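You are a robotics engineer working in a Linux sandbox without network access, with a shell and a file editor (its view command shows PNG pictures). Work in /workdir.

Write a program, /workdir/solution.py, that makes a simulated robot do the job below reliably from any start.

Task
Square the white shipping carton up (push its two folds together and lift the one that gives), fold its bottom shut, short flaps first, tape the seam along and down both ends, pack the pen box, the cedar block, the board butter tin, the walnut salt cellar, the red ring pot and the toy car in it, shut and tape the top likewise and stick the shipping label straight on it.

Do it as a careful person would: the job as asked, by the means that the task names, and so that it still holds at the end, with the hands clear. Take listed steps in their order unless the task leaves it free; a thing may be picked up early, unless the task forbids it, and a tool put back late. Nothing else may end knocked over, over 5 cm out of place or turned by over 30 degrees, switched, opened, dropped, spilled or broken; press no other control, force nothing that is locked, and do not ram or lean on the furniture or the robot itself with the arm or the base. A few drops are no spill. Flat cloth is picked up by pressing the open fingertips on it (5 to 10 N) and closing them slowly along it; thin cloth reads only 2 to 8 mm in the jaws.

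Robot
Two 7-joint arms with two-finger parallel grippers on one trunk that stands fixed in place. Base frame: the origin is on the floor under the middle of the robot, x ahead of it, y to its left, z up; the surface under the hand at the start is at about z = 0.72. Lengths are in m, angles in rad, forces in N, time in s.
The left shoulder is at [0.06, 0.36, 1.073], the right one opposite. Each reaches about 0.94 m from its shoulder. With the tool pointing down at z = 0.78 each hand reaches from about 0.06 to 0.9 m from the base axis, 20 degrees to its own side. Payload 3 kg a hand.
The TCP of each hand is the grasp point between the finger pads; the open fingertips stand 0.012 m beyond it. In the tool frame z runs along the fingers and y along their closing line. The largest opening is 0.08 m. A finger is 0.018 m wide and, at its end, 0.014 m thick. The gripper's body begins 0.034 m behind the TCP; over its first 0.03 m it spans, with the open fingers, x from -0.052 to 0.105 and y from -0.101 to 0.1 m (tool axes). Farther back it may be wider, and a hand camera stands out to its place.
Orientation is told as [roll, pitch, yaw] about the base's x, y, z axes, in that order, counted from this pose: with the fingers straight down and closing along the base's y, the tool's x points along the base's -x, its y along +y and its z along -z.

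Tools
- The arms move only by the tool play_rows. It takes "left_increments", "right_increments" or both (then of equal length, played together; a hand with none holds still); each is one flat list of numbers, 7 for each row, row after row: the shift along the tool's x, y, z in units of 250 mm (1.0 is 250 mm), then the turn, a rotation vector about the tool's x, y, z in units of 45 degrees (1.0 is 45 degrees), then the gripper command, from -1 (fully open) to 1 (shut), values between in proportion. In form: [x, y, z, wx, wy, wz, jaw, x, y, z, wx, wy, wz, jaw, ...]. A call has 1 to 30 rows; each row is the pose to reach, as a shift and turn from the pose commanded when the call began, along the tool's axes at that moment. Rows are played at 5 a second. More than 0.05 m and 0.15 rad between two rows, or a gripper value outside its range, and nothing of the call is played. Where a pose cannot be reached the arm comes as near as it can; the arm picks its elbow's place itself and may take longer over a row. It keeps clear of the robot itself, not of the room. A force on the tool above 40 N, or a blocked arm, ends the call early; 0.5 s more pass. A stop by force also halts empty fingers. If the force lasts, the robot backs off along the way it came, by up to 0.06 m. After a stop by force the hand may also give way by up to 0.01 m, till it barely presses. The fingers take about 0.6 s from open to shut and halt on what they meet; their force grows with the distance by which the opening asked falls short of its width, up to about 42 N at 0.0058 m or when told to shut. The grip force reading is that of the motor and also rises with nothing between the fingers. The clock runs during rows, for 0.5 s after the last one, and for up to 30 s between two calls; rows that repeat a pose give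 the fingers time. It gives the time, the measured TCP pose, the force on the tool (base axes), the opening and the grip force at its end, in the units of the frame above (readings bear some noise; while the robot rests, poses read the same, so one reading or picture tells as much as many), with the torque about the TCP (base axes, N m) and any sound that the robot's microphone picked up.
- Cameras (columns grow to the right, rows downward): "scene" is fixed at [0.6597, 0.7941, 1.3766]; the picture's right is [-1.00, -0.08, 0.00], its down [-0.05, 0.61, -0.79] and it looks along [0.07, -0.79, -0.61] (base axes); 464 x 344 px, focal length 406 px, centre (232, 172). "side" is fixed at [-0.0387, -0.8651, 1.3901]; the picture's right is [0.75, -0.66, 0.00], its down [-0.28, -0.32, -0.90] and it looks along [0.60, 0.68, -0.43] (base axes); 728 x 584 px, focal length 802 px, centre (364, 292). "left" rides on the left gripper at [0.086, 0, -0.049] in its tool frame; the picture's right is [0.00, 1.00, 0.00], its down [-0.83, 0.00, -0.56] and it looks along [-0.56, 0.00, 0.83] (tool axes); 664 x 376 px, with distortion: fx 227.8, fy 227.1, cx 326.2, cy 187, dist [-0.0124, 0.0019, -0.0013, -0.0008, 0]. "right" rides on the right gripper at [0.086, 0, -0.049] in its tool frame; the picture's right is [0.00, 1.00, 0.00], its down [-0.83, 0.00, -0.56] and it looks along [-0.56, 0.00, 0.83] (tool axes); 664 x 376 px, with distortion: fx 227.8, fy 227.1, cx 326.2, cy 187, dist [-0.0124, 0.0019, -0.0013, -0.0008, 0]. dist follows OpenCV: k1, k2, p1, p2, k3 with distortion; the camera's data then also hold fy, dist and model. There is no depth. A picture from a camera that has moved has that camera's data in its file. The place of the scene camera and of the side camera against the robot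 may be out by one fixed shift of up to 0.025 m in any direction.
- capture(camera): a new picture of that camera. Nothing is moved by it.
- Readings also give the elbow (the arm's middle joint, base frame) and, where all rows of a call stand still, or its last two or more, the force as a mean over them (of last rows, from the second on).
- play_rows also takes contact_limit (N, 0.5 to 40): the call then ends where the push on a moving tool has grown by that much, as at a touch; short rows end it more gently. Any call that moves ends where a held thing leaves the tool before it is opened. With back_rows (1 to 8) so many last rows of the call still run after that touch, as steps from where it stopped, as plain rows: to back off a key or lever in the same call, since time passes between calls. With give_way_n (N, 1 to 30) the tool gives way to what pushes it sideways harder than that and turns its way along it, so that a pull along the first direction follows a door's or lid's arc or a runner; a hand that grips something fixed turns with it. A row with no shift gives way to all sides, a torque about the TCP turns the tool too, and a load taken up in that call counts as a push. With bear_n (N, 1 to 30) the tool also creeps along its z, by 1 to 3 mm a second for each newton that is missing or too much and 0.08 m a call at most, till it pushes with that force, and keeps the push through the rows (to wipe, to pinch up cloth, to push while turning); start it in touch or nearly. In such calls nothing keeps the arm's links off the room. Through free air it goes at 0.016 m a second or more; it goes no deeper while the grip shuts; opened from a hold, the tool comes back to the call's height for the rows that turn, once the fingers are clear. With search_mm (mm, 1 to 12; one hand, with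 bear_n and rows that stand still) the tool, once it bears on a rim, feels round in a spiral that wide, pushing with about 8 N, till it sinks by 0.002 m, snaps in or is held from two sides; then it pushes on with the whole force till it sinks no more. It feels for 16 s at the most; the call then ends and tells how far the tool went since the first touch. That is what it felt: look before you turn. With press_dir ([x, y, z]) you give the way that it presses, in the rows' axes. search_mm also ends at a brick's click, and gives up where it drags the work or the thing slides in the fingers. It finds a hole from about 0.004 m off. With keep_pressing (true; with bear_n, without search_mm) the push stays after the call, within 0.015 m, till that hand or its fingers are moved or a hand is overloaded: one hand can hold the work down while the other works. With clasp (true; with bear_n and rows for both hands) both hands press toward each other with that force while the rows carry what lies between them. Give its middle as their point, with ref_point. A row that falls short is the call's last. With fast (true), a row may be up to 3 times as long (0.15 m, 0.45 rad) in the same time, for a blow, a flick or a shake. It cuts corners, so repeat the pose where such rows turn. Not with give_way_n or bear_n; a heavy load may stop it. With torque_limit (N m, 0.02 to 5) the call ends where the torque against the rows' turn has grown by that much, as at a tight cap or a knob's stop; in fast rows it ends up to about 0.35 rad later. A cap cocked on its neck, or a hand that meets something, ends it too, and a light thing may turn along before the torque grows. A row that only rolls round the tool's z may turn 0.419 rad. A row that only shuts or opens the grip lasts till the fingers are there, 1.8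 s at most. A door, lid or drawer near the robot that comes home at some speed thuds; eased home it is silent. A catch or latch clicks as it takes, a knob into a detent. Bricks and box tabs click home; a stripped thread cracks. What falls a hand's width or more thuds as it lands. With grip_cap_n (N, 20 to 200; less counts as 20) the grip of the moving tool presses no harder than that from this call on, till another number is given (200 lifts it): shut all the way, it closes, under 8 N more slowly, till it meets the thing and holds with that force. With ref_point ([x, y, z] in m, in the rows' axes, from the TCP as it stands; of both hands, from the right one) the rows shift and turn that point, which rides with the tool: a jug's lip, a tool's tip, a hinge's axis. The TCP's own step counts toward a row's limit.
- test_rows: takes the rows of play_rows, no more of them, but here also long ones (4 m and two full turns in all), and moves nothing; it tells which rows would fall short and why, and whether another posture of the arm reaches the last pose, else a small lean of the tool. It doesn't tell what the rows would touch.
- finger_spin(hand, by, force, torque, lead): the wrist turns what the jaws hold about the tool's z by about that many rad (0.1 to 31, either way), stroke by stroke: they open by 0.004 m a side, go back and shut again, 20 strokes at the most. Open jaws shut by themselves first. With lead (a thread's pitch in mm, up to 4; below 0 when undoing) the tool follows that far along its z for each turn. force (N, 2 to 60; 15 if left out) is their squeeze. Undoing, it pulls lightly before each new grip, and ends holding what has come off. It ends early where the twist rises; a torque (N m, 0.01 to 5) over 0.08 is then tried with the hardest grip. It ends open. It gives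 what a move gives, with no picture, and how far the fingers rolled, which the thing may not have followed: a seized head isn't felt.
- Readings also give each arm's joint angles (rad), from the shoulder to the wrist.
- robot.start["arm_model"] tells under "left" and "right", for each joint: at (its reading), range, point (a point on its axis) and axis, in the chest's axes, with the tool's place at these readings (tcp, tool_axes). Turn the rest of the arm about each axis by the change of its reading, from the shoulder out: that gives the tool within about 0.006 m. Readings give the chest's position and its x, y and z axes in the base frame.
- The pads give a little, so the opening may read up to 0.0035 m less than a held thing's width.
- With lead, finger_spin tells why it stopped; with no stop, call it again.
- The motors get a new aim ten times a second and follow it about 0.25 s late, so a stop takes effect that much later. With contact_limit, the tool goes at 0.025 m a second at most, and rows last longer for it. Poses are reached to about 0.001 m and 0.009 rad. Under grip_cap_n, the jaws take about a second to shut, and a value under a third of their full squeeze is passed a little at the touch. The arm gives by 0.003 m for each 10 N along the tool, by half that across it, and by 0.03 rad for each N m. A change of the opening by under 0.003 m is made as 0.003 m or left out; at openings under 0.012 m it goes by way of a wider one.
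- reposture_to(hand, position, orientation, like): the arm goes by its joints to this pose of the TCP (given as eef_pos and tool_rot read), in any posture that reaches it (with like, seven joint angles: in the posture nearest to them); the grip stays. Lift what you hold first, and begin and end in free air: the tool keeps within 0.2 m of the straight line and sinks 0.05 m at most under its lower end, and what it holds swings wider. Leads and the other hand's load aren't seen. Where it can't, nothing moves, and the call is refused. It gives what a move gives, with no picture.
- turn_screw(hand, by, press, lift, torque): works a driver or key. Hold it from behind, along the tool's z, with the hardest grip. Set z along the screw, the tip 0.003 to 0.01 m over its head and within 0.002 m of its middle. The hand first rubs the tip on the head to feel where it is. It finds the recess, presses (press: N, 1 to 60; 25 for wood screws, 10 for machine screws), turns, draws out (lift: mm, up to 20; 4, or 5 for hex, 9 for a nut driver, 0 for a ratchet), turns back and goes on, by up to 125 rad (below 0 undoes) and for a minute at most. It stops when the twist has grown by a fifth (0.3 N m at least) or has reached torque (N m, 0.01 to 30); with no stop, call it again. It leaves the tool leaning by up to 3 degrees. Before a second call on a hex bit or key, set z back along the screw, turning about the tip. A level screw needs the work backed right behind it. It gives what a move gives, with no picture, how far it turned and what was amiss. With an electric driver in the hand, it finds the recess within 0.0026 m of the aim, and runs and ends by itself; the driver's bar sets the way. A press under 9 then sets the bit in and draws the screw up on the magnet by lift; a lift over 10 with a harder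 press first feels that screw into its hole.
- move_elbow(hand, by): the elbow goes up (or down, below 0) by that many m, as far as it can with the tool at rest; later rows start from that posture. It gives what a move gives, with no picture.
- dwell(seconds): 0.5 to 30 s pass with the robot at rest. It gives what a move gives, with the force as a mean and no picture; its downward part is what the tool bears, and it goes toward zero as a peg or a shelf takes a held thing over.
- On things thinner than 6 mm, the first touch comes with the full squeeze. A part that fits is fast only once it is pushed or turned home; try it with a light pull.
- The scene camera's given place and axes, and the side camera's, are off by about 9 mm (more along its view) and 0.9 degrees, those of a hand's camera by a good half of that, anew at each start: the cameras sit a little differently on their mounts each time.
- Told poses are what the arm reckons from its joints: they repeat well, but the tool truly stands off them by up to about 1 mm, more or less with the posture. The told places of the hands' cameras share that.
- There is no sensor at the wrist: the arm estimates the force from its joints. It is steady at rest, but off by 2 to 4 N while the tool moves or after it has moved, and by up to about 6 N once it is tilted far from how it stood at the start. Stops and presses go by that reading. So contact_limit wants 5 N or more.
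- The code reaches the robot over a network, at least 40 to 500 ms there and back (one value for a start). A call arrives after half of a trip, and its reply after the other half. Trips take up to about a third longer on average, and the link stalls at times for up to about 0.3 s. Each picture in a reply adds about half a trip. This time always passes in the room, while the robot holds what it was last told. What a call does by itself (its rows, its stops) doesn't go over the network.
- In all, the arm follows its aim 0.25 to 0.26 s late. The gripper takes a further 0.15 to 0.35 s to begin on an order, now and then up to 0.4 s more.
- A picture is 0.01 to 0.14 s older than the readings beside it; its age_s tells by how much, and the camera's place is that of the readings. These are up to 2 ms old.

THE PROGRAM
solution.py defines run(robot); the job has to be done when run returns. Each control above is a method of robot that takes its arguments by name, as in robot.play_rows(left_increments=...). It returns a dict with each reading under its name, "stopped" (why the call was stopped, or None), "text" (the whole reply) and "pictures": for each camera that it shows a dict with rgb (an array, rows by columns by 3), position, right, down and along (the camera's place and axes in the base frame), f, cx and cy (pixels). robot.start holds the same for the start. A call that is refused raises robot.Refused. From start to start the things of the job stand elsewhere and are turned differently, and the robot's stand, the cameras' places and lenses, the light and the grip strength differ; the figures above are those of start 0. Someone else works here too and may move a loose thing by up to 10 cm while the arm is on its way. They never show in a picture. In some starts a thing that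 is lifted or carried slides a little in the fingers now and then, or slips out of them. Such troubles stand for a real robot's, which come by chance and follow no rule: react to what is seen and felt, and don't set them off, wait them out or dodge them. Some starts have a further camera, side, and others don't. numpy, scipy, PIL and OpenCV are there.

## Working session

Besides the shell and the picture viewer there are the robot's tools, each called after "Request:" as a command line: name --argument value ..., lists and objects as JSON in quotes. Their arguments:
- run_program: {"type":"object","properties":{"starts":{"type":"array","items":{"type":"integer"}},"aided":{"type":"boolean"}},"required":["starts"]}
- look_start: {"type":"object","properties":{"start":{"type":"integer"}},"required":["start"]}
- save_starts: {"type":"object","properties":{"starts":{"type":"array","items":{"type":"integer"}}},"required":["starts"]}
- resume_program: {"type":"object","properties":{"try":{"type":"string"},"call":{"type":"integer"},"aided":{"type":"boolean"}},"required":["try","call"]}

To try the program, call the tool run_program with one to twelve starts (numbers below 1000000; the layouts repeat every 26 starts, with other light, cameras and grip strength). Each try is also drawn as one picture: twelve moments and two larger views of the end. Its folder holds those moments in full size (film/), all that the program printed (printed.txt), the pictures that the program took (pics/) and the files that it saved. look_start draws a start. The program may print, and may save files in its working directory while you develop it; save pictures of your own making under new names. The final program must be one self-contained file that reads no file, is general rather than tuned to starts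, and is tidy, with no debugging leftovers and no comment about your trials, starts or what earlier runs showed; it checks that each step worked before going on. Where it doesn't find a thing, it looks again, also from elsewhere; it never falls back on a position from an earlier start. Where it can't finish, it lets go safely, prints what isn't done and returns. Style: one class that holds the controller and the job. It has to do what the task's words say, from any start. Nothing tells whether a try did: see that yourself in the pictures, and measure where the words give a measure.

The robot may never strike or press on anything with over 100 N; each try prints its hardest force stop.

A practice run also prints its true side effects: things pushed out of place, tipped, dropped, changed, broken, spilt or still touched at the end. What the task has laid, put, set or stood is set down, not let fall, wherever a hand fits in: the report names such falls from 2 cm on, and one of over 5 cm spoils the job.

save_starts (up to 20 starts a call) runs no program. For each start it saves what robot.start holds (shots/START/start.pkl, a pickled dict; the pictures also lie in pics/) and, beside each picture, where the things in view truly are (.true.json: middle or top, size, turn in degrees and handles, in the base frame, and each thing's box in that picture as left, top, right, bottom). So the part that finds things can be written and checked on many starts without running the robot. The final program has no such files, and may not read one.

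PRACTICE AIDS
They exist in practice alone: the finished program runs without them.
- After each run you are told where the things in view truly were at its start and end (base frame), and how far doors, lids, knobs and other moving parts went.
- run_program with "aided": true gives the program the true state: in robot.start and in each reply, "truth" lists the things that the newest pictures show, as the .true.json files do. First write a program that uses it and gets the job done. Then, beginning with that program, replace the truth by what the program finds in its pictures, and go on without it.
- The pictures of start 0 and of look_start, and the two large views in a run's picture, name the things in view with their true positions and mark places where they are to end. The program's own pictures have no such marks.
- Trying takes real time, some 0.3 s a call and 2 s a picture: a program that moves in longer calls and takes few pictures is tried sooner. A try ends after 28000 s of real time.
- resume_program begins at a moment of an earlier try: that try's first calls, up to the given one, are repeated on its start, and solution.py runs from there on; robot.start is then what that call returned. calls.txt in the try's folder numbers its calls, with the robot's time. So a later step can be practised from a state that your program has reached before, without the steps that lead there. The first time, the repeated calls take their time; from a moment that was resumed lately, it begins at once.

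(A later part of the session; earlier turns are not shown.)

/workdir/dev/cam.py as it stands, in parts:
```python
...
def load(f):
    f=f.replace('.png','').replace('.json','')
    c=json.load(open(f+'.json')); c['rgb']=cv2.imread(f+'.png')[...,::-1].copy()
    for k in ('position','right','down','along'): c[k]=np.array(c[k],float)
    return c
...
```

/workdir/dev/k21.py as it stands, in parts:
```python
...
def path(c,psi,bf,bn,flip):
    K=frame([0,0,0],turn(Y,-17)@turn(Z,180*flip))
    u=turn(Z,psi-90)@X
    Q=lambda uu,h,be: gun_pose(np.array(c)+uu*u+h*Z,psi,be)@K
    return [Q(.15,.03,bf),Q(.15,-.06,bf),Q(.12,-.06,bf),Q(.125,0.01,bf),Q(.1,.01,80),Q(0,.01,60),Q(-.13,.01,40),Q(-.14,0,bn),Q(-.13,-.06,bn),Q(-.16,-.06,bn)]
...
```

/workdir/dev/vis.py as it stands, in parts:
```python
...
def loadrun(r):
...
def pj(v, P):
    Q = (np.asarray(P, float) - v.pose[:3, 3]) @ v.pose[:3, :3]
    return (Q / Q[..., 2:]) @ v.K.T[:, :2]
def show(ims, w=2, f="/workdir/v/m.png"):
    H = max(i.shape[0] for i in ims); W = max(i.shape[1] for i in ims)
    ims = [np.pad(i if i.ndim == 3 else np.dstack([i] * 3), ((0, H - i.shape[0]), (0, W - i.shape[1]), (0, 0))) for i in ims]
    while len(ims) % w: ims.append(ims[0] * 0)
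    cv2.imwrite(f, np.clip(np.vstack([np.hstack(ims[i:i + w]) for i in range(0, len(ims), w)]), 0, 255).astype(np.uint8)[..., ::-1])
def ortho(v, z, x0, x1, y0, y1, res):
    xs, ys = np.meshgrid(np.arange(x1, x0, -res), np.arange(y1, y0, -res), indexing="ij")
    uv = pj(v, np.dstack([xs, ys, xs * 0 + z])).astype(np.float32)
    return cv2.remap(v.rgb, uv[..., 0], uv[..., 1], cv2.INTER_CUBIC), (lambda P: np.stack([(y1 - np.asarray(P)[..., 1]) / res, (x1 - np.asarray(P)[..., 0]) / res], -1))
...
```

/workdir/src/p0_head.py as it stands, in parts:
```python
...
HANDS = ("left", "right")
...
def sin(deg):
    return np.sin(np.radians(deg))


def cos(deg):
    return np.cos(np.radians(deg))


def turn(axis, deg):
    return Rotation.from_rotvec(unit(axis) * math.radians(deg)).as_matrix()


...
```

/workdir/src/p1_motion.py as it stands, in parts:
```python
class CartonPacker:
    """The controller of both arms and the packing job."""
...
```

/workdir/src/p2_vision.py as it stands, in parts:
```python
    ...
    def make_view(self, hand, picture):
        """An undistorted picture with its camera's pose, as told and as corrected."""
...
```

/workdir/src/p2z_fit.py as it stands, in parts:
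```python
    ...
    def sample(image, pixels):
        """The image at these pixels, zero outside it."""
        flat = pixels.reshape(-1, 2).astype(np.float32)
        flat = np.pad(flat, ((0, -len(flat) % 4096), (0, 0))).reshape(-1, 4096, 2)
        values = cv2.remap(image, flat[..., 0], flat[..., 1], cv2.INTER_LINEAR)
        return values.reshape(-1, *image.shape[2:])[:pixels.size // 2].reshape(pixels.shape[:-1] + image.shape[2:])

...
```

```bash
cd /workdir; cat src/p3_job.py src/p4_job.py src/p5_job.py src/aid.py
```

```text
    # ------------------------------------------------------------------ squaring the carton up

    @staticmethod
    def at_left_fold(flat, push, lean=0.0):
        return flat @ frame([0, 0.129 - push, 0.0135], turn(X, lean) @ aim(-Z, Y))

    @staticmethod
    def at_right_fold(flat, angle, push):
        y = -0.129 - 0.17 * cos(angle) - BOARD * min(1, 1.2 * sin(angle)) + push
        z = max(0.0135, 0.0045 + 0.17 * sin(angle) - np.interp(angle, [80, 100], [0, 0.004]))
        return flat @ frame([0, y, z], aim(-Z, Y))

    def push_folds(self):
        """Slide the flat carton to a clear place, push its folds together and lift the right one."""
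        goal = on_table(0.68, -0.055, 0)
        self.find_flat()
        flat = self.tube
        left, right = self.at_left_fold(flat, -0.006, 12), self.at_right_fold(flat, 0, -0.008)
        self.travel([(raised(left, 0.2), 0.04), raised(left, 0.03)], [(raised(right, 0.2), 0.04), raised(right, 0.03)])
        self.move(left, right, pace=0.01)
        way = [blend(flat, goal, t) for t in np.linspace(0, 1, 6)]
        self.move([self.at_left_fold(at, 0.007, 12) for at in way],
                  [self.at_right_fold(at, 0, 0.007) for at in way], pace=0.006, twist=2)
        self.st("slid")
        self.move(self.at_left_fold(goal, 0.014), self.at_right_fold(goal, 0, 0.014), pace=0.003, twist=3)
        arc = [(angle, np.interp(angle, [8, 25], [0.014, 0.003])) for angle in (6, 10, 15, 20, 25, 33, 42, 50)]
        self.move([self.at_left_fold(goal, push) for _, push in arc],
                  [self.at_right_fold(goal, angle, push) for angle, push in arc], pace=0.008)
        self.move(right=[self.at_right_fold(goal, angle, 0.003) for angle in (40, 30, 20)]
                  + [self.at_right_fold(goal, 8, -0.006)], pace=0.015)
        self.move(left=self.at_left_fold(goal, -0.005), pace=0.005)
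        self.tube, self.shear = goal, 10
        self.rise(*HANDS, height=0.95)

    def break_creases(self):
        """Pin the lowest flap down and fold the tube well past square, so that it stays open."""
        level = aim([cos(12), 0, -sin(12)], Z)
        lookout = frame([0.46, -0.08, 0.93], level)
        self.travel(right=frame([0.66, -0.40, 0.95], self.aimed["right"][:3, :3]))
        self.reposture("left", frame([0.50, 0.1, 0.95], level), "hold flap")
        self.travel(left=(lookout, 0.08))
        self.capture("left")
        self.find_flat()
        tube, start = self.tube, self.shear

        def pin(x, z):
            return tube @ frame([x, -0.065, z], level)

        near = self.at_right_fold(tube, start, -0.008)
        self.travel([(pin(-0.19, 0.1), 0), pin(-0.17, 0.018)], [(raised(near, 0.15), 0.04), raised(near, 0.03)])
        self.move([pin(-0.133, 0.018), pin(-0.133, 0.0095)], near, pace=0.008)
        self.st("pinned")
        self.move(right=[self.at_right_fold(tube, angle, 0.002) for angle in np.linspace(start, 134, 32)], pace=0.02)
        self.st("over")
        self.move(right=[self.at_right_fold(tube, angle, 0.002) for angle in np.linspace(134, 75, 12)]
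                  + [self.at_right_fold(tube, 55, -0.005)], pace=0.03)
        self.move([pin(-0.133, 0.025), pin(-0.2, 0.04)], raised(self.aimed["right"], 0.05), pace=0.02)
        self.travel((lookout, 0.08), frame([0.66, -0.36, 1.0], DOWN))
        self.shear = 80
        self.capture("left")
        self.find_flat()
        self.st("open")

    @staticmethod
    def clasp(middle, half, roll, droop):
        """Both hands on either side of a frame's origin, fingertips that far out along its y."""
        reach = half + FINGERTIP * cos(droop) + 0.007 * abs(sin(droop))
        return {hand: middle @ frame(side * reach * Y, turn(Y, roll) @ aim(-side * Y, Z) @ turn(Y, -droop))
                for hand, side in SIDE.items()}

    def move_clasped(self, stations, **options):
        self.move(**{hand: [station[hand] for station in stations] for hand in HANDS}, **options)

    def stand_up(self):
        """Clasp the end walls and stand the tube on its top flaps."""
        held = self.tube @ frame([0, -0.13 * cos(self.shear) / sin(self.shear), 0.13])
        self.travel(left=frame([0.46, 0.12, 0.97], self.aimed["left"][:3, :3]))
        for hand in HANDS:
            self.reposture(hand, self.clasp(shifted(held, [-0.04, 0, 0.12]), 0.19, -35, 13)[hand], "stand up")
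        self.travel(**{hand: (T, 0.05) for hand, T in self.clasp(held, 0.15, -35, 13).items()})
        self.move(**self.clasp(held, 0.118, -35, 13), pace=0.005)
        self.st("clasped")
        x, y = WORKPLACE[:2]
        stations = [self.clasp(raised(held, 0.06), 0.118, -35, 13)]
        stations += [self.clasp(frame([x + 0.043 * sin(a), y, 0.9 + 0.043 * cos(a)]), 0.118, a - 35, 13)
                     for a in range(0, 91, 10)]
        self.move_clasped(stations, pace=0.02, twist=6)
        down = frame([x + 0.043, y, TABLE + 0.136])
        self.move(**self.clasp(down, 0.118, 55, 13), pace=0.008)
        self.st("down")
        self.move(**self.clasp(down, 0.15, 55, 13), pace=0.01)
        self.travel(**self.clasp(raised(down, 0.2), 0.2, 0, 30))
        self.box, self.deck = on_table(x, y, -90), 0.187
        self.reset(*HANDS)

    # ------------------------------------------------------------------ flaps

    def on_deck(self, p, R):
        """A pose given in the box's axes, from the middle of its upper opening."""
        return self.box @ frame(np.asarray(p) + self.deck * Z, R)

    def at_short_flap(self, end, angle, press=0.003):
        """The shut fingertips ride on a short flap without sliding: on its edge, and past level on their corner."""
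        inward = -end * X
        along, outward = inward * sin(angle) + Z * cos(angle), Z * sin(angle) - inward * cos(angle)
        if angle <= 90:
            tip = FLAP * along - 0.005 * inward - np.interp(angle, [40, 70], [press, 0]) * along
        else:
            tip = (FLAP - 0.019) * along + 0.014 * inward
        hinge = [end * HALF_LENGTH, 0.026, SHORT_HINGE - LONG_HINGE]
        return self.on_deck(hinge + tip + 0.002 * outward * sin(angle) + FINGERTIP * Z, aim(-Z, -Y))

    def fold_short_flaps(self):
        """Fold each short flap well into the box, so that it springs back only part of the way."""
        self.find_box()
        self.park("left")
        for end in (1, -1):
            start = self.flaps[end, 0]
            first = self.at_short_flap(end, start)
            over = self.on_deck([0, 0, FLAP + 0.045], np.eye(3))[2, 3]
            self.travel(right=[(raised(first, over - first[2, 3]), 0), raised(first, 0.012)])
            self.move(right=first, pace=0.005)
            self.move(right=[self.at_short_flap(end, angle) for angle in np.linspace(start, 125, 26)], pace=0.02)
            self.st("short")
            self.move(right=[self.at_short_flap(end, angle, 0) for angle in np.linspace(125, 65, 7)], pace=0.03)
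            self.rise("right", height=over)
        self.find_box()
        self.st("shorts")

    def turn_box(self):
        """Pinch a long flap and turn the standing tube to where the gun can run along its seam."""
        self.park("left")
        goal = on_table(*WORKPLACE)
        pinch = frame([0, -HALF_WIDTH, self.deck + 0.068], aim(-Z, -X))
        self.travel(right=[(raised(self.box @ pinch, 0.075), 0.04)])
        self.move(right=self.box @ pinch, pace=0.02)
        self.grip("right", 0, grip_cap_n=20)
        self.move(right=[blend(self.box, goal, t) @ pinch for t in np.linspace(0, 1, 9)], twist=4.5)
        self.grip("right", 0.04)
        self.box = goal
        self.find_box()
        self.st("turned")

    def at_long_flap(self, side, angle, press=0.004):
        """The fingertips on the edge of a long flap, leaning in from its side."""
        inward = -side * Y
        along, outward = inward * sin(angle) + Z * cos(angle), Z * sin(angle) - inward * cos(angle)
        R = turn(X, -side * 30) @ aim(-Z, side * Y)
        tip = side * HALF_WIDTH * Y + (FLAP - np.interp(angle, [45, 80], [press, 0])) * along + 0.002 * outward
        if angle >= 60:
            tip -= 0.008 * (along + R[:, 0])
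        return self.on_deck(tip - FINGERTIP * R[:, 2], R)

    def fold_long_flaps(self):
        """One hand keeps the short flaps down until the first long flap covers them."""
        def arc(side, start, end, press=0.004):
            return [self.at_long_flap(side, angle, press)
                    for angle in np.linspace(start, end, int(abs(end - start) / 5) + 2)]

        holder = self.on_deck([0, 0.044, 0.009], aim(-Z, Y))
        first = self.at_long_flap(-1, self.flaps[0, -1])
        self.travel([(raised(holder, 0.12), 0.08), raised(holder, 0.05)],
                    [(raised(first, 0.06), 0.06), raised(first, 0.015)])
        self.move(left=holder, pace=0.01)
        self.st("held")
        self.move(right=first, pace=0.005)
        self.move(right=arc(-1, self.flaps[0, -1], 40), pace=0.02)
        second = self.at_long_flap(1, self.flaps[0, 1])
        self.move(left=[shifted(holder, 0.11 * Z + 0.01 * self.box[:3, 1]), (raised(second, 0.03), 0.06)], pace=0.02)
        self.move(right=arc(-1, 40, 92), pace=0.02)
        self.st("long1")
        away = shifted(first, 0.05 * Z - 0.1 * self.box[:3, 1])
        self.move(right=arc(-1, 90, 40, 0)[::2] + [raised(self.at_long_flap(-1, 40), 0.03), away], pace=0.02)
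        self.move(left=[raised(second, 0.01), second], pace=0.005)
        self.move(left=arc(1, self.flaps[0, 1], 92), pace=0.02)
        self.move(left=arc(1, 90, 40, 0)[::2] + [raised(self.at_long_flap(1, 40), 0.05)], pace=0.02)
        self.find_box()
        self.st("longs")

    # ------------------------------------------------------------------ taping

    def straddle(self):
        """The left fingers press both long flaps shut near the close end, one on each."""
        pose = self.on_deck([-0.08, 0, 0.012], turn(Y, -15) @ aim(-Z, -X))
        self.travel(left=[(raised(pose, 0.113), 0.08), raised(pose, 0.075)])
        self.move(left=[raised(pose, 0.048), (raised(pose, 0.033), 0.06), (raised(pose, 0.018), 0.046),
                        (raised(pose, 0.007), 0.04), pose], pace=0.005)

    def at_roller(self, along, height, lean):
        """The tool pose that puts the gun's roller over the seam; lean is the gun's slope toward its handle."""
        R = aim(Y, -X * cos(lean) + Z * sin(lean))
        return self.on_deck([along, 0, height], R) @ np.linalg.inv(self.roller)

    def take_gun(self):
        self.find_gun()
        grasp = self.gun @ frame([0, 0, 0.029], DOWN @ turn(Y, -17))
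        self.travel(right=[(raised(grasp, 0.25), 0.06), raised(grasp, 0.06)])
        self.move(right=grasp, pace=0.012)
        self.grip("right", 0, grip_cap_n=200)
        self.move(right=raised(grasp, 0.02), pace=0.004)
        self.move(right=raised(grasp, 0.25), pace=0.025)
        self.gun_rest = grasp
        self.roller = frame(R=turn(Y, 17)) @ frame([-0.1745, -0.0335, 0])

    def gun_aloft(self):
        return frame([0.70, -0.38, TABLE + self.deck + 0.21], turn(Z, 30) @ turn(Y, -20) @ turn(X, 45) @ DOWN @ turn(Y, -17))

    def run_tape(self):
        """Up the far end, along the seam and down the close end, where the blade cuts the tape."""
        def run(*stations, **options):
            self.move(right=[self.at_roller(*station) for station in stations], **options)
            self.gs(stations[-1])

        self.move(right=[self.gun_aloft(), self.at_roller(0.17, 0.05, 92), self.at_roller(0.155, -0.058, 95)], twist=6)
        self.gs("pre")
        run((0.127, -0.058, 95), pace=0.004)
        run((0.127, -0.03, 95), pace=0.004)
        run((0.127, -0.005, 95), pace=0.004)
        run((0.13, 0.005, 92), (0.126, 0.01, 86), (0.118, 0.01, 80), pace=0.003, twist=3)
        run((0.05, 0.01, 80), pace=0.005)
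        self.st("top")
        aside = self.on_deck([0, 0.068, 0.0095], turn(X, -40) @ aim(-Z, Y))
        v = self.box[:3, 1]
        self.move(left=raised(self.aimed["left"], 0.03), pace=0.01)
        self.move(left=[(shifted(self.aimed["left"], 0.1 * v + 0.03 * Z), 0.06), shifted(aside, 0.06 * v + 0.04 * Z),
                        raised(aside, 0.02)])
        self.move(left=aside, pace=0.005)
        self.st("aside")
        run((-0.04, 0.01, 60), (-0.12, 0.01, 45), pace=0.01)
        run((-0.128, 0.009, 32), (-0.135, 0.004, 22), (-0.137, -0.004, 20), pace=0.004, twist=4.5)
        run((-0.133, -0.02, 20), (-0.131, -0.055, 20), pace=0.004)
        run((-0.133, -0.055, 52), twist=3)
        run((-0.17, -0.055, 52), pace=0.005)
        self.st("taped")

    def return_gun(self):
        self.move(right=[self.at_roller(-0.17, 0.05, 60), self.at_roller(-0.05, 0.08, 70), self.gun_aloft(),
                         raised(self.gun_rest, 0.2), raised(self.gun_rest, 0.02)], twist=7)
        self.move(right=self.gun_rest, pace=0.004)
        self.grip("right", 0.055)
        self.move(left=raised(self.aimed["left"], 0.03), right=raised(self.gun_rest, 0.05), pace=0.012)
        self.reset(*HANDS)
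        self.st("gun back", "gun")

    def turn_over(self):
        """Clasp the side walls and turn the box onto its taped bottom."""
        self.find_box()

        def held(box, height, roll, half=0.084):
            return self.clasp(raised(box, height), half, roll, 13 * cos(roll))

        self.park(*HANDS)
        for hand in HANDS:
            self.reposture(hand, held(self.box, 0.28, -180, 0.15)[hand], "turn over")
        self.travel(**{hand: (T, 0.07) for hand, T in held(self.box, 0.115, -180, 0.11).items()})
        self.move(**held(self.box, 0.115, -180), pace=0.005)
        self.st("clasped")
        goal = on_table(*PACKING_PLACE)
        self.move_clasped([held(self.box, 0.19, roll) for roll in range(-180, 1, 10)], pace=0.02, twist=6)
        self.move_clasped([held(goal, 0.19, 0), held(goal, 0.088, 0)], pace=0.015)
        self.move(**held(goal, 0.079, 0), pace=0.003)
        self.st("down")
        self.move(**held(goal, 0.079, 0, 0.12), pace=0.01)
        self.travel(**held(goal, 0.28, 0, 0.16))
        self.box, self.deck = goal, 2 * LONG_HINGE + BOARD / 2
        self.reset(*HANDS)

    STEPS = ["calibrate", "push_folds", "break_creases", "stand_up", "fold_short_flaps", "turn_box", "fold_long_flaps", "straddle",
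             "take_gun", "run_tape", "return_gun", "turn_over"]


import pickle, base64, time


class Dev(CartonPacker):
    calls = 0

    def call(self, control, **a):
        self.calls += 1
        r = super().call(control, **a)
        heard = [l for l in r["text"].splitlines() if l.startswith("heard")]
        if heard: print("     ", self.calls, heard)
        return r

    def play(self, rows, **o):
        stop = super().play(rows, **o)
        if stop:
            print("   STOP", self.calls, stop[:250], {h: self.readings[h + "_joint angles"] for h in rows})
            if "fell short" in stop:
                a = {}
                for h in rows:
                    D = np.linalg.inv(self.aimed[h]) @ rows[h][-1][0]
                    a[h + "_increments"] = [float(v) for v in (*(D[:3, 3] / .25), *(Rotation.from_matrix(D[:3, :3]).as_rotvec() * 4 / math.pi), 0)]
                print("   TEST", self.call("test_rows", **a)["text"][:600])
        return stop

    def things(self):
        return {t["name"].replace("white shipping carton", "C"): t for t in self.readings.get("truth", [])}

    def say(self, tag=""):
        s = f"[{self.calls} {self.readings['time_s']:.0f}s] {tag}"
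        for h in HANDS:
            d, a = apart(self.aimed[h], self.pose(h))
            s += f" | {h[0]} {np.round(self.pose(h)[:3,3],3).tolist()} e{d*1000:.1f} F{np.round(self.force(h)).astype(int).tolist()} g{self.gap(h):.4f}"
        print(s.replace(", ", ","))

    def truth(self, *keys):
        out = []
        for n, t in self.things().items():
            if "now" in t:
                if abs(t["now"]) > 1.5: out.append(f"{''.join(w[0] for w in n.split()[1:]) if 'flap' in n else n[2:4]+'W'}={t['now']:.0f}")
            elif n == "C" or any(k in n for k in keys):
                out.append(f"{n} {t.get('centre')} y{t.get('yaw')} t{t.get('tilt')}")
        print("      T:", "; ".join(sorted(out)))

    def st(self, tag="", *keys, cam="scene"):
        self.say(tag); self.call("capture", camera=cam); self.truth(*keys)

    def find_flat(self):
        self.call("capture", camera="scene")
        T = self.things(); t = T["C"]
        self.tube = on_table(*t["centre"][:2], t["yaw"] + 90)
        self.shear = [T[n]["now"] if "back" not in n else 180 - T[n]["now"] for n in ("C right wall", "C left wall", "C back wall") if n in T][0]

    def true_box(self, T):
        t = T["C"]; yaw = heading(self.box) + wrap(t["yaw"] - heading(self.box), 180)
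        shear = [T[n]["now"] if "back" not in n else 180 - T[n]["now"] for n in ("C right wall", "C left wall", "C back wall") if n in T]
        c = np.array(t["centre"]); v = turn(Z, yaw) @ Y
        if "C back wall" in T: m = (c + T["C back wall"]["centre"]) / 2
        else: m = c + v * 0.087 * np.sign(v @ (self.box[:3, 3] - c))
        box = on_table(m[0], m[1], yaw); flaps = {k: 0.0 for k in ((1, 0), (-1, 0), (0, 1), (0, -1))}
        for n, f in T.items():
            if "flap" in n and f["pivot"][2] > TABLE + self.deck - 0.02:
                p = apply(np.linalg.inv(box), f["pivot"])
                flaps[(int(np.sign(p[0])), 0) if abs(p[0]) > abs(p[1]) else (0, int(np.sign(p[1])))] = f["now"]
        return box, flaps

    def capture(self, hand):
        reply = self.call("capture", camera=hand)
        r = self.make_view(hand, reply["pictures"][hand])
        self.shots = getattr(self, "shots", 0) + 1
        pickle.dump(dict(view=r, truth=reply.get("truth"), step=getattr(self, "step", None), call=self.calls,
                         state={k: getattr(self, k, None) for k in ("box", "deck", "flaps", "tube", "shear")},
                         tool={h: self.pose(h) for h in HANDS}), open(f"view_{self.calls:03d}_{hand}.pkl", "wb"))
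        self._seen = {**getattr(self, "_seen", {}), **self.things()}
        return r

    def calibrate(self):
        super().calibrate()
        for h in HANDS: print("   cal", h, (self.correction[h][:3, 3] * 1000).round(1), np.degrees(Rotation.from_matrix(self.correction[h][:3, :3]).as_rotvec()).round(2))

    def gs(self, tag):
        d, a = apart(self.aimed["right"], self.pose("right"))
        print("   gun", tag, (self.force("right") @ self.box[:3, :3]).round(1), f"gap {self.gap('right'):.4f} e {d*1000:.1f} {a:.1f}", np.round(self.readings["right_joint angles"], 1))

    def find_gun(self):
        self.rise("right")
        self.travel(right=(frame([0.70, -0.46, 1.0], DOWN), 0.08)); self.capture("right")
        t = self.things()["red tape gun"]; print(t)
        self.gun = on_table(*t["centre"][:2], t["yaw"]) @ frame([-0.033, -0.017, 0])

    def find_box(self):
        self._seen = {}
        self.view_box()
        self.box, self.flaps = self.true_box(self._seen)
        print("   box", self.box[:2, 3].round(4), round(heading(self.box)), self.flaps)


def run(robot):
    job = Dev.__new__(Dev) if STATE else Dev(robot)
    job.robot, job.readings = robot, dict(robot.start)
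    steps = list(job.STEPS)
    if STATE:
        state = pickle.loads(base64.b64decode(STATE))
        job.__dict__.update(state)
        steps = steps[steps.index(FIRST):]
    t0 = time.time()
    for name in steps:
        state = {k: v for k, v in job.__dict__.items() if k not in ("robot", "readings") and not k.startswith("_")}
        state["calls"] = job.calls
        pickle.dump(state, open(f"state_{name}.pkl", "wb"))
        print(f"== {name} call={job.calls} t={job.readings['time_s']:.0f} real={time.time()-t0:.0f}")
        job.step = name
        try:
            getattr(job, name)()
        except Trouble as e:
            import traceback
            print("TROUBLE", e, [f"{f.name}:{f.lineno}" for f in traceback.extract_tb(e.__traceback__)][1:]); job.st("trouble"); break
        if name == LAST:
            nxt = steps[steps.index(name) + 1] if name != steps[-1] else "end"
            state = {k: v for k, v in job.__dict__.items() if k not in ("robot", "readings") and not k.startswith("_")}
            state["calls"] = job.calls
            pickle.dump(state, open(f"state_{nxt}.pkl", "wb"))
            print(f"== stop before {nxt} call={job.calls}"); break
    print(f"== end call={job.calls} t={job.readings['time_s']:.0f} real={time.time()-t0:.0f}")
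```

```bash
cd /workdir; cat dev/vis.py dev/fake.py mont.py; ls runs | tail -12; ls runs/041_start5 runs/041_start5/*
```

```text
import sys, glob, pickle, numpy as np, cv2, math, time
src = "".join(open(f).read() for f in sorted(glob.glob("/workdir/src/p[0-8]*.py")))
M = {}; exec(compile(src, "job", "exec"), M); globals().update({k: v for k, v in M.items() if not k.startswith("__")})
np.set_printoptions(suppress=True, precision=4, linewidth=170)
def rundir(r): return glob.glob(f"/workdir/runs/{r}*")[0] if isinstance(r, str) else glob.glob(f"/workdir/runs/{r:03d}_*")[0]
def loadrun(r):
    d = rundir(r); out = [pickle.load(open(f, "rb")) for f in sorted(glob.glob(d + "/**/view_*.pkl", recursive=True))]
    st = max(glob.glob(d + "/**/state_*.pkl", recursive=True), key=lambda f: pickle.load(open(f, "rb"))["calls"])
    job = CartonPacker.__new__(CartonPacker); job.__dict__.update(pickle.load(open(st, "rb")))
    for o in out:
        o["view"].pose = o["view"].told @ job.correction[o["view"].hand]
        o["view"].slopes = {}; o["view"].clear = job.clear_part(o["view"].K, o["view"].rgb.shape[:2])
        o["T"] = {t["name"].replace("white shipping carton", "C"): t for t in o["truth"] or []}
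    return job, out
def pj(v, P):
    Q = (np.asarray(P, float) - v.pose[:3, 3]) @ v.pose[:3, :3]
    return (Q / Q[..., 2:]) @ v.K.T[:, :2]
def show(ims, w=2, f="/workdir/v/m.png"):
    H = max(i.shape[0] for i in ims); W = max(i.shape[1] for i in ims)
    ims = [np.pad(i if i.ndim == 3 else np.dstack([i] * 3), ((0, H - i.shape[0]), (0, W - i.shape[1]), (0, 0))) for i in ims]
    while len(ims) % w: ims.append(ims[0] * 0)
    cv2.imwrite(f, np.clip(np.vstack([np.hstack(ims[i:i + w]) for i in range(0, len(ims), w)]), 0, 255).astype(np.uint8)[..., ::-1])
def ortho(v, z, x0, x1, y0, y1, res):
    xs, ys = np.meshgrid(np.arange(x1, x0, -res), np.arange(y1, y0, -res), indexing="ij")
    uv = pj(v, np.dstack([xs, ys, xs * 0 + z])).astype(np.float32)
    return cv2.remap(v.rgb, uv[..., 0], uv[..., 1], cv2.INTER_CUBIC), (lambda P: np.stack([(y1 - np.asarray(P)[..., 1]) / res, (x1 - np.asarray(P)[..., 0]) / res], -1))
def poly(im, uv, col=(0, 255, 0), closed=True):
    cv2.polylines(im, [np.round(np.asarray(uv) * 16).astype(np.int32)], closed, col, 1, cv2.LINE_AA, 4)
def outline(t, top=True):
    c = np.array(t["centre"]); a, b, h = t["size"]; R = turn(Z, t["yaw"])
    if abs(a - b) < 1e-4: P = np.array([[cos(k), sin(k), 0] for k in range(0, 360, 10)]) * a / 2
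    else: P = np.array([[1, 1, 0], [1, -1, 0], [-1, -1, 0], [-1, 1, 0]]) * [a / 2, b / 2, 0]
    return c + P @ R.T + Z * h / 2 * (1 if top else -1)
def draw(job, v, outline, p, scale=1, snap=True):
    im = cv2.resize((v.rgb * (0.6 + 0.4 * v.clear[..., None]) * 1.3).clip(0, 255).astype(np.uint8), None, fx=scale, fy=scale, interpolation=cv2.INTER_CUBIC)
    e = job.snap(v, outline, p, 2); uv = job.project(v, outline(p, v.pose[:3, 3])[0][e[0]]); m = job.misses(v, outline, p, e)
    for q, w, d in zip(uv, e[3], m):
        cv2.circle(im, tuple(np.round(((q + .5) * scale - .5) * 16).astype(int).tolist()), 16, (0, 255, 0) if w > .4 and abs(d) < w else (255, 0, 0), -1, cv2.LINE_AA, 4)
    return im
"""kinematic dry run of solution steps: python3 dev/fake.py [steps..]"""
import sys, glob, numpy as np, math
sys.path.insert(0, '/workdir/dev')
import kin
src = "".join(open(f).read() for f in sorted(glob.glob("/workdir/src/p[0-8]*.py")))
M = {}; exec(compile(src, "job", "exec"), M); globals().update({k: v for k, v in M.items() if not k.startswith("__")})
class Fake(CartonPacker):
    def __init__(s):
        s.q = {h: kin.ARM[h].at.copy() for h in HANDS}; s.T = {h: kin.ARM[h].fk(s.q[h]) for h in HANDS}
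        s.aimed = dict(s.T); s.opening = {h: .08 for h in HANDS}; s.sounds = []; s.correction = {h: np.eye(4) for h in HANDS}; s.bad = 0; s.verbose = False
        s.flaps = {k: 0. for k in ((1, 0), (-1, 0), (0, 1), (0, -1))}
    def pose(s, h): return s.aimed[h]
    def force(s, h): return np.zeros(3)
    def gap(s, h): return max(s.opening[h], .022)
    def where(s):
        import traceback
        return [f"{f.name}:{f.lineno}" for f in traceback.extract_stack() if f.filename == "job" and f.name not in ("attempt", "move", "travel")]
    def play(s, rows, **o):
        for h, path in rows.items():
            A = kin.ARM[h]; worst = 0; mm = 9
            for T, g in path:
                s.q[h], (d, a) = A.ik(T, s.q[h], it=30); w = d + .1 * a
                m = min((s.q[h] - A.lo).min(), (A.hi - s.q[h]).min())
                if w > worst: worst, wq, wp = w, s.q[h].round(2), T[:3, 3].round(3)
                if m < mm: mm, mq = m, s.q[h].round(2)
                s.aimed[h], s.opening[h] = T, g
            if worst > .002:
                s.bad += 1
                if s.verbose is not None: print("SHORT", h, round(worst, 3), wp, wq, s.where())
            elif s.verbose and (mm < .1 or mq[3] < .6): print("tight", h, mq, s.where())
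    def reposture(s, h, T, p):
        s.q[h], (d, a) = kin.ARM[h].ik(T, POSTURES[p][h]); s.aimed[h] = T
        if d + .1 * a > .002: print("REPOSTURE SHORT", h, d, a, s.where())
    def capture(s, h): return None
    def st(s, *a, **k): pass
    gs = st
    def mounting_error(s, v): return np.eye(4)
    def find_flat(s): s.tube = getattr(s, "tube", on_table(.74, -.035, 0)); s.shear = getattr(s, "shear", 2)
    def find_box(s): s.view_box()
    def find_gun(s): s.gun = on_table(.737, -.467, 0)
if __name__ == "__main__":
    f = Fake(); f.verbose = True
    for n in sys.argv[1:] or f.STEPS:
        print("==", n); getattr(f, n)()
#!/usr/bin/env python3
"""mont.py [-s scale] [-w cols] [-c x0,y0,x1,y1] files... -> v/m.png"""
import sys,argparse,glob,os
from PIL import Image, ImageDraw
ap=argparse.ArgumentParser(); ap.add_argument('-s',type=float,default=1); ap.add_argument('-w',type=int,default=3); ap.add_argument('-c',default=None); ap.add_argument('-o',default='/workdir/v/m.png'); ap.add_argument('-g',type=float,default=1.0); ap.add_argument('f',nargs='+')
a=ap.parse_args()
ims=[]
for f in a.f:
    im=Image.open(f).convert('RGB')
    if a.c: im=im.crop(tuple(int(v) for v in a.c.split(',')))
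    if a.g!=1: im=im.point(lambda v:int(255*(v/255)**a.g))
    im=im.resize((int(im.width*a.s),int(im.height*a.s)),Image.LANCZOS)
    ImageDraw.Draw(im).text((4,4),f.replace('/workdir/','').replace('runs/','').replace('pics/',''),fill=(255,255,0))
    ims.append(im)
w=max(i.width for i in ims); h=max(i.height for i in ims)
W=min(a.w,len(ims)); H=(len(ims)+W-1)//W
M=Image.new('RGB',(w*W,h*H))
for k,im in enumerate(ims): M.paste(im,(w*(k%W),h*(k//W)))
M.save(a.o); print(M.size)
033_start9
034_start9
035_start1
036_start1
037_start1
038_start1
039_start1
040_start2
040_start5
040_start9
041_start15
041_start5
runs/041_start5/calls.txt
runs/041_start5/film.png
runs/041_start5/printed.txt
runs/041_start5/solution.py
runs/041_start5/state_calibrate.pkl
runs/041_start5/state_push_folds.pkl
runs/041_start5/view_003_left.pkl
runs/041_start5/view_004_right.pkl
runs/041_start5/view_006_left.pkl
runs/041_start5/view_007_right.pkl
runs/041_start5/view_009_left.pkl
runs/041_start5/view_010_right.pkl
runs/041_start5/view_012_left.pkl
runs/041_start5/view_013_right.pkl
runs/041_start5/view_015_left.pkl
runs/041_start5/view_016_right.pkl

runs/041_start5:
calls.txt
film
film.png
pics
printed.txt
solution.py
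state_calibrate.pkl
state_push_folds.pkl
view_003_left.pkl
view_004_right.pkl
view_006_left.pkl
view_007_right.pkl
view_009_left.pkl
view_010_right.pkl
view_012_left.pkl
view_013_right.pkl
view_015_left.pkl
view_016_right.pkl

runs/041_start5/film:
00_0s.png
01_0s.png
02_5s.png
03_5s.png
04_5s.png
05_5s.png
06_11s.png
07_11s.png
08_11s.png
09_11s.png
10_15s.png
11_15s.png

runs/041_start5/pics:
000_left.json
000_left.png
000_right.json
000_right.png
000_scene.json
000_scene.png
000_side.json
000_side.png
003_left.json
003_left.png
004_right.json
004_right.png
007_left.json
007_left.png
008_right.json
008_right.png
010_left.json
010_left.png
011_right.json
011_right.png
014_left.json
014_left.png
015_right.json
015_right.png
017_left.json
017_left.png
018_right.json
018_right.png
```

View /workdir/start0/pics/000_scene.png

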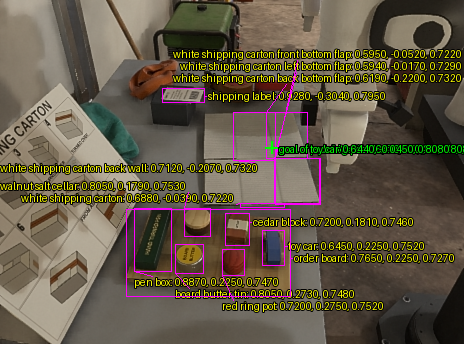

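```bash
cd /workdir; ls runs/040_start2 runs/040_start5 | head -50; cat runs/040_start2/printed.txt | head -20; ls runs/039_start1/pics | tail; cat runs/039_start1/calls.txt | tail -5
```

```text
runs/040_start2:
calls.txt
film
film.png
pics
printed.txt
solution.py
state_calibrate.pkl
view_003_left.pkl
view_004_right.pkl
view_006_left.pkl
view_007_right.pkl

runs/040_start5:
calls.txt
film
film.png
pics
printed.txt
solution.py
state_calibrate.pkl
view_003_left.pkl
view_004_right.pkl
view_006_left.pkl
view_007_right.pkl
== calibrate call=0 t=0 real=0
   STOP 8 the left hand fell short by 0.016 m and 7 degrees {'left': [0.155, 1.073, 0.096, 0.6, -0.091, 1.861, -0.08], 'right': [0.072, 1.161, -0.103, 0.436, 0.019, 1.969, -0.202]}
   TEST left hand would fall short: row 1 (row 1: the arm is stretched; short by 0.016 m and 0.122 rad; no clear posture reaches the last pose from here; it does with the tool turned by [0.262, -0.419, -0.157] rad about the base axes)
right hand would fall short: row 1 (row 1: the arm is stretched; short by 0.007 m and 0.035 rad; no clear posture reaches the last pose from here; it does with the tool turned by [0.384, -0.314, -0.157] rad about the base axes)
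TROUBLE the left hand fell short by 0.016 m and 7 degrees ['calibrate:652', 'calibrate:255', 'travel:197', 'move:189']
[9 9s] trouble | l [0.758,0.23,0.97] e0.0 F[0,0,0] g0.0800 | r [0.764,-0.344,0.972] e0.0 F[-1,0,-1] g0.0800
      T: C [0.719, -0.033, 0.722] y-90.0 t0; baW=178; riW=2
== end call=10 t=9 real=9
106_scene.json
106_scene.png
114_left.json
114_left.png
115_right.json
115_right.png
116_scene.json
116_scene.png
122_right.json
122_right.png
93 176.2 s play_rows
94 180.7 s play_rows
95 181.5 s play_rows
96 183.8 s play_rows
97 184.0 s capture
```

```bash
cd /workdir; python3 mont.py -w 2 runs/039_start1/pics/122_right.png runs/041_start5/pics/011_right.png runs/041_start15/pics/011_right.png runs/041_start15/pics/008_right.png
```

```text
Traceback (most recent call last):
  File "/workdir/mont.py", line 9, in <module>
    im=Image.open(f).convert('RGB')
       ~~~~~~~~~~^^^
FileNotFoundError: [Errno 2] No such file or directory: 'runs/041_start15/pics/008_right.png'
```

View /workdir/v/m.png

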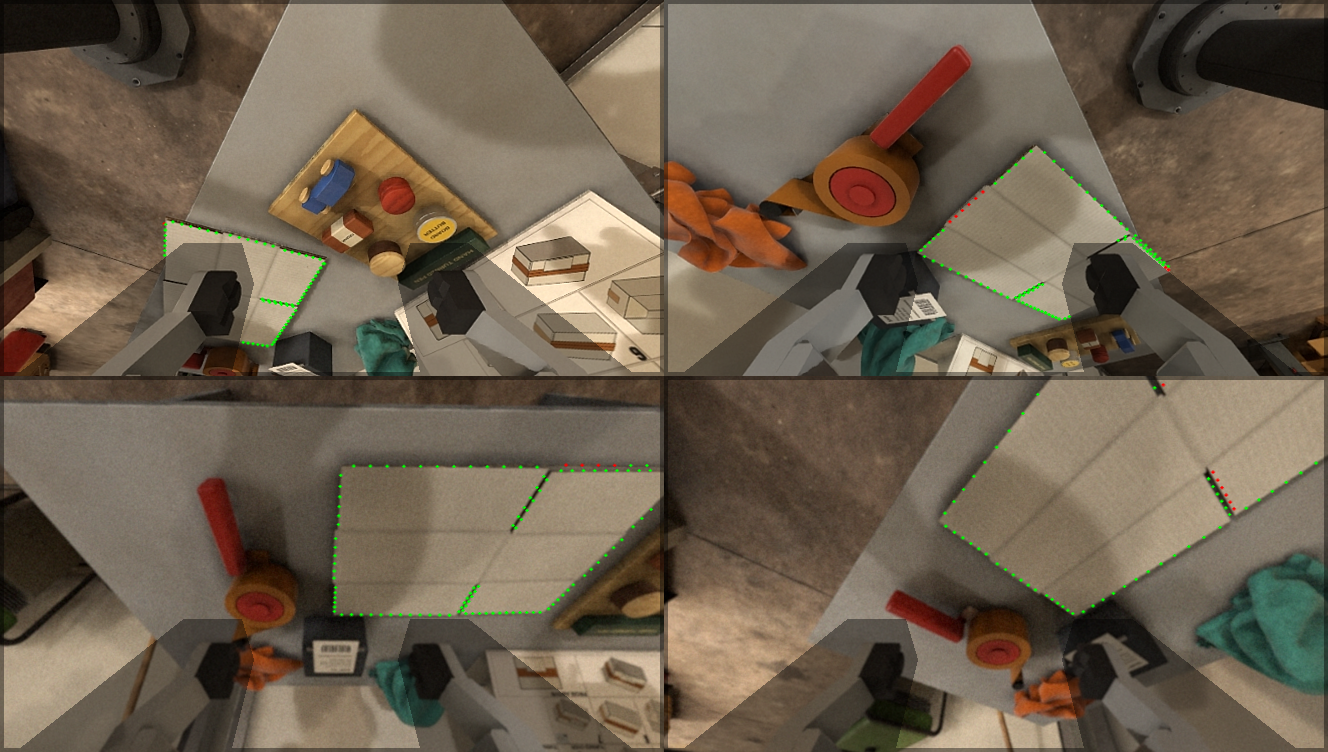

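```bash
cd /workdir; python3 mont.py -s 1.5 -w 1 runs/039_start1/pics/122_right.png; python3 - <<'E'
import json,glob
for s in range(10):
    for f in sorted(glob.glob(f'/workdir/shots/{s}/pics/*.true.json')):
        d=json.load(open(f))
        L=d if isinstance(d,list) else d.get('things',d)
        for t in L:
            if 'gun' in t['name']: print(s,f.split('/')[-1],{k:v for k,v in t.items() if k not in('name','box')})
E
```

```text
(996, 564)
```

View /workdir/v/m.png

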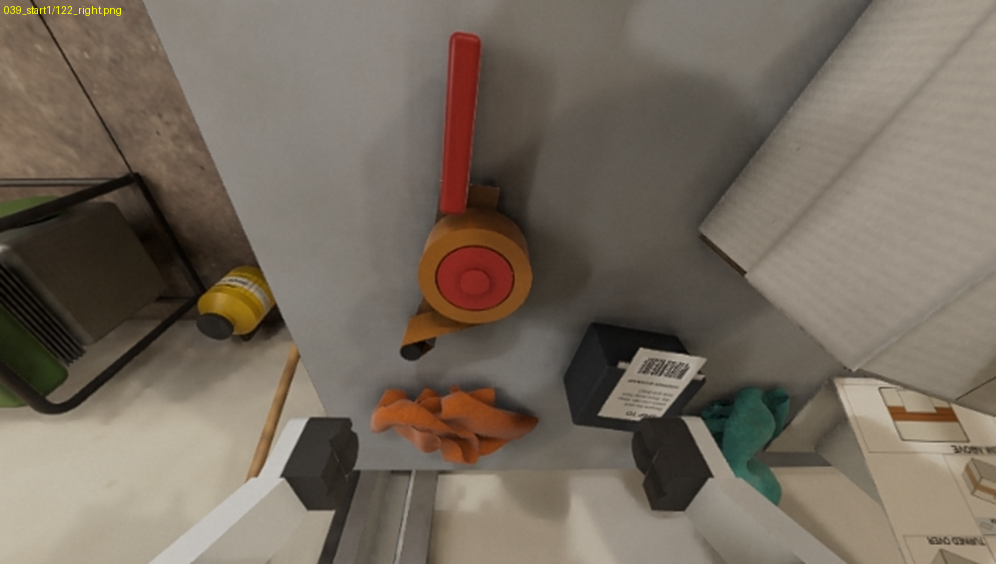

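```bash
cd /workdir; python3 mont.py -s 0.5 -w 4 $(for s in 0 1 2 3 4 5 6 7 8 13 15 20; do echo shots/$s/pics/000_left.png shots/$s/pics/000_right.png; done)
```

```text
(1328, 1128)
```

View /workdir/v/m.png

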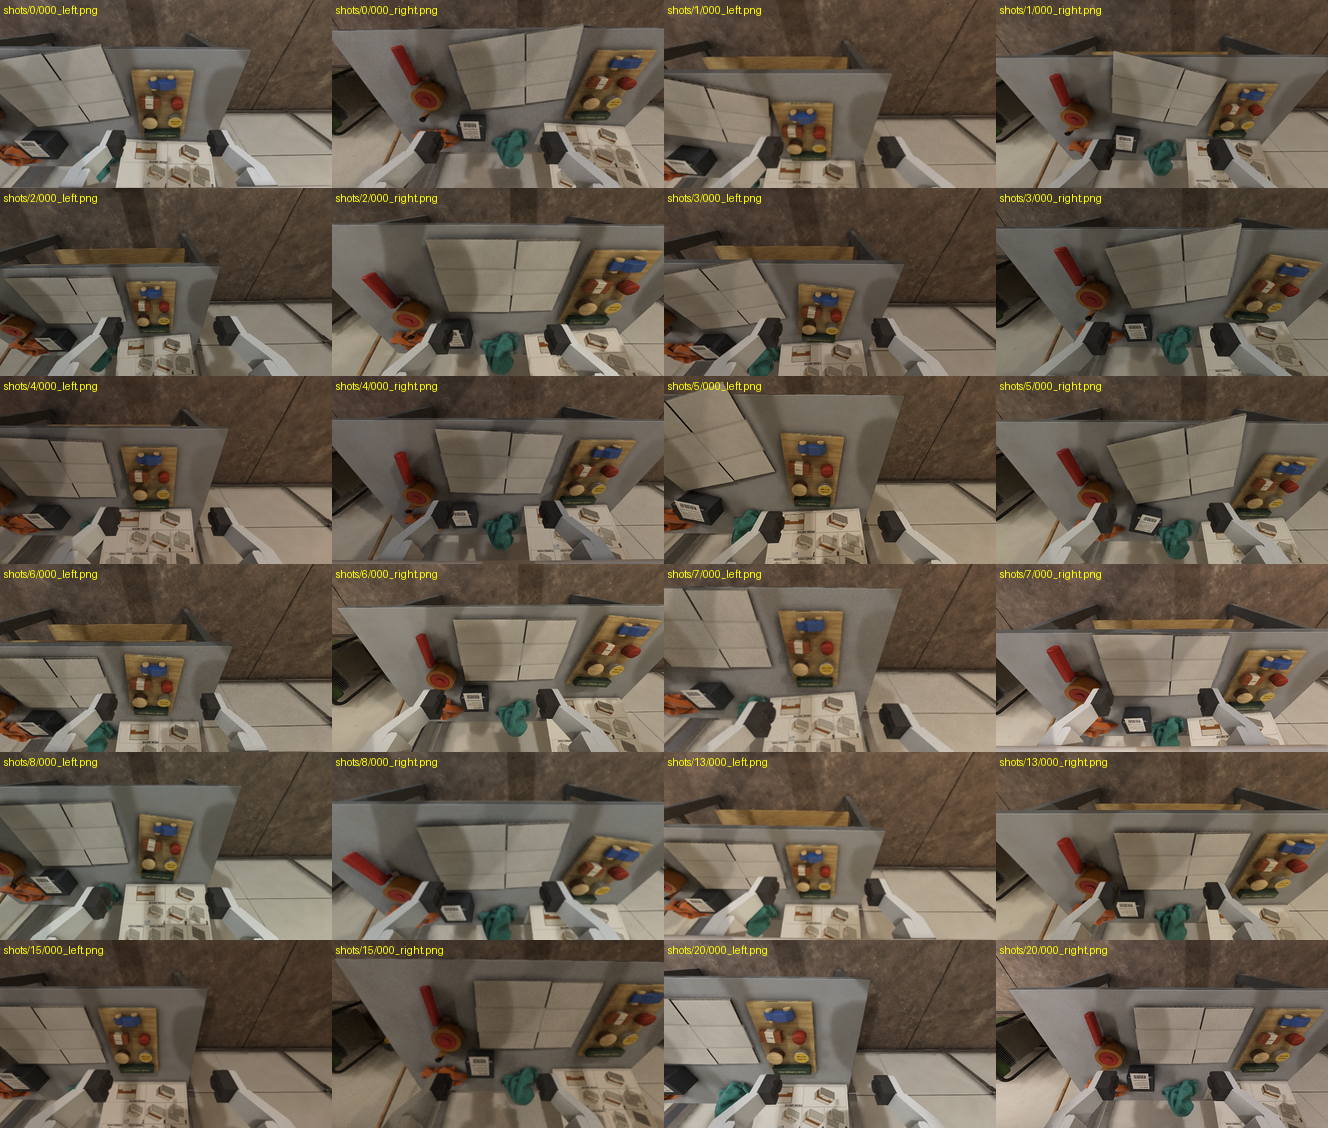

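```bash
cd /workdir; cat > dev/shots.py <<'E'
import sys; sys.path.insert(0,'/workdir/dev')
from vis import *
import json
def loadshot(s,hand):
    st=pickle.load(open(f'/workdir/shots/{s}/start.pkl','rb'))
    job=CartonPacker.__new__(CartonPacker); job.correction={h:np.eye(4) for h in HANDS}
    v=job.make_view(hand,st['pictures'][hand]); T={}
    for f in glob.glob(f'/workdir/shots/{s}/pics/*.true.json'):
        d=json.load(open(f)); 
        for t in (d if isinstance(d,list) else d['things']): T[t['name']]=t
    return job,v,T
E
python3 - <<'E'
import sys; sys.path.insert(0,'/workdir/dev')
from shots import *
def tones(rgb):
    r,g,b=np.log(rgb.astype(np.float32)+12).transpose(2,0,1); return np.dstack([(r+g+b)/3,r-g,g-b])
acc={}
for s in range(26):
    job,v,T=loadshot(s,'left')
    if s==0: print({k:(t['size'],t['centre']) for k,t in T.items() if 'carton' not in k})
    o,f=ortho(v,.72,.57,1.0,-.6,.45,.005); t=tones(o); ok=(o.sum(2)>0)&(np.hypot(t[...,1],t[...,2])<.35)
    ref=np.median(t[ok],0); acc.setdefault('ref',[]).append(ref)
    for n,th in T.items():
        if 'carton' in n or 'label' in n: continue
        c=np.array(th['centre']);a,b,h=th['size']
        P=np.array([[x*a,y*b,h/2] for x in np.linspace(-.3,.3,9) for y in np.linspace(-.3,.3,9)])@turn(Z,th['yaw']).T+c
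        q=job.sample(tones(v.rgb),pj(v,P))
        acc.setdefault(n,[]).append(np.median(q,0)-ref)
    job,v,T=loadshot(s,'right')
    o,f=ortho(v,.72,.57,1.0,-.6,.45,.005); t=tones(o); ok=(o.sum(2)>0)&(np.hypot(t[...,1],t[...,2])<.35)
    ref=np.median(t[ok],0)
    if s>=9:
        for n,P in (('handle',[[x,-.467,.765] for x in np.linspace(.64,.73,20)]),('hub',[[.812+.02*cos(a),-.4425+.02*sin(a),.778] for a in range(0,360,20)]),('roll',[[.812+.045*cos(a),-.4425+.045*sin(a),.776] for a in range(0,360,20)])):
            acc.setdefault(n,[]).append(np.median(job.sample(tones(v.rgb),pj(v,np.array(P))),0)-ref)
for n,a in acc.items(): print(n,np.median(a,0).round(2),np.min(a,0).round(2),np.max(a,0).round(2))
E
```

```text
{'pen box': ([0.15, 0.04, 0.024], [0.887, 0.225, 0.747]), 'cedar block': ([0.07, 0.042, 0.022], [0.72, 0.181, 0.746]), 'board butter tin': ([0.054, 0.054, 0.026], [0.805, 0.273, 0.748]), 'walnut salt cellar': ([0.055, 0.055, 0.037], [0.805, 0.179, 0.753]), 'red ring pot': ([0.042, 0.042, 0.035], [0.72, 0.275, 0.752]), 'toy car': ([0.084, 0.041, 0.034], [0.645, 0.225, 0.752]), 'shipping label': ([0.076, 0.114, 0.0], [0.928, -0.304, 0.795]), 'order board': ([0.19, 0.31, 0.015], [0.765, 0.225, 0.727])}
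ref [4.69 0.07 0.11] [4.46 0.01 0.06] [4.94 0.1  0.2 ]
pen box [-0.54 -0.08  0.17] [-0.77 -0.15  0.01] [0.19 0.01 0.21]
cedar block [0.01 0.11 0.13] [-0.45  0.06  0.1 ] [0.19 0.19 0.3 ]
board butter tin [-0.09  0.16  0.77] [-0.22  0.    0.02] [0.23 0.17 0.87]
walnut salt cellar [0.05 0.13 0.29] [-0.47 -0.03 -0.05] [0.4  0.15 0.32]
red ring pot [-0.63  0.79  0.25] [-0.74 -0.03 -0.05] [0.42 0.83 0.29]
toy car [-0.36 -0.21 -0.42] [-0.55 -0.25 -0.46] [-0.29  0.17  0.22]
order board [-0.38  0.16  0.3 ] [-0.46  0.15  0.29] [-0.32  0.17  0.32]
handle [-0.67  0.94  0.08] [-0.94  0.02 -0.05] [0.11 1.03 0.12]
hub [-0.65  0.85  0.07] [-0.78  0.15 -0.02] [-0.58  0.94  0.3 ]
roll [-0.49  0.37  0.46] [-0.61  0.02 -0.02] [-0.02  0.39  0.54]
red tape gun [-4.58 -0.09 -0.13] [-4.58 -0.09 -0.13] [-4.58 -0.09 -0.13]
```

```bash
cd /workdir; python3 - <<'E'
import sys; sys.path.insert(0,'/workdir/dev')
from vis import *
job,out=loadrun('041_start5')
L=[o for o in out if o['view'].hand=='left']; R=[o for o in out if o['view'].hand=='right']
T={}
for o in out: T.update(o['T'])
ims=[]
for o in (L[2],L[1]):
    im,f=ortho(o['view'],.765,.6,.98,.1,.35,.0006); im=(im*1.4).clip(0,255).astype(np.uint8)
    ims.append(im)
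im,f=ortho(R[2]['view'],.765,.6,.98,-.58,-.33,.0006); ims.append((im*1.4).clip(0,255).astype(np.uint8))
show(ims,3)
print({k:(t['centre'],t['yaw']) for k,t in T.items() if not k.startswith('C')})
E
```

```text
{'pen box': ([0.929, 0.218, 0.747], -93.0), 'cedar block': ([0.759, 0.184, 0.746], -97.0), 'board butter tin': ([0.85, 0.271, 0.748], -94.0), 'walnut salt cellar': ([0.844, 0.177, 0.753], -94.0), 'red ring pot': ([0.765, 0.278, 0.752], -94.0), 'toy car': ([0.687, 0.233, 0.752], -90.0), 'shipping label': ([0.933, -0.254, 0.795], -111.0), 'order board': ([0.807, 0.225, 0.727], -94.0), 'red tape gun': ([0.774, -0.461, 0.749], 5.0)}
```

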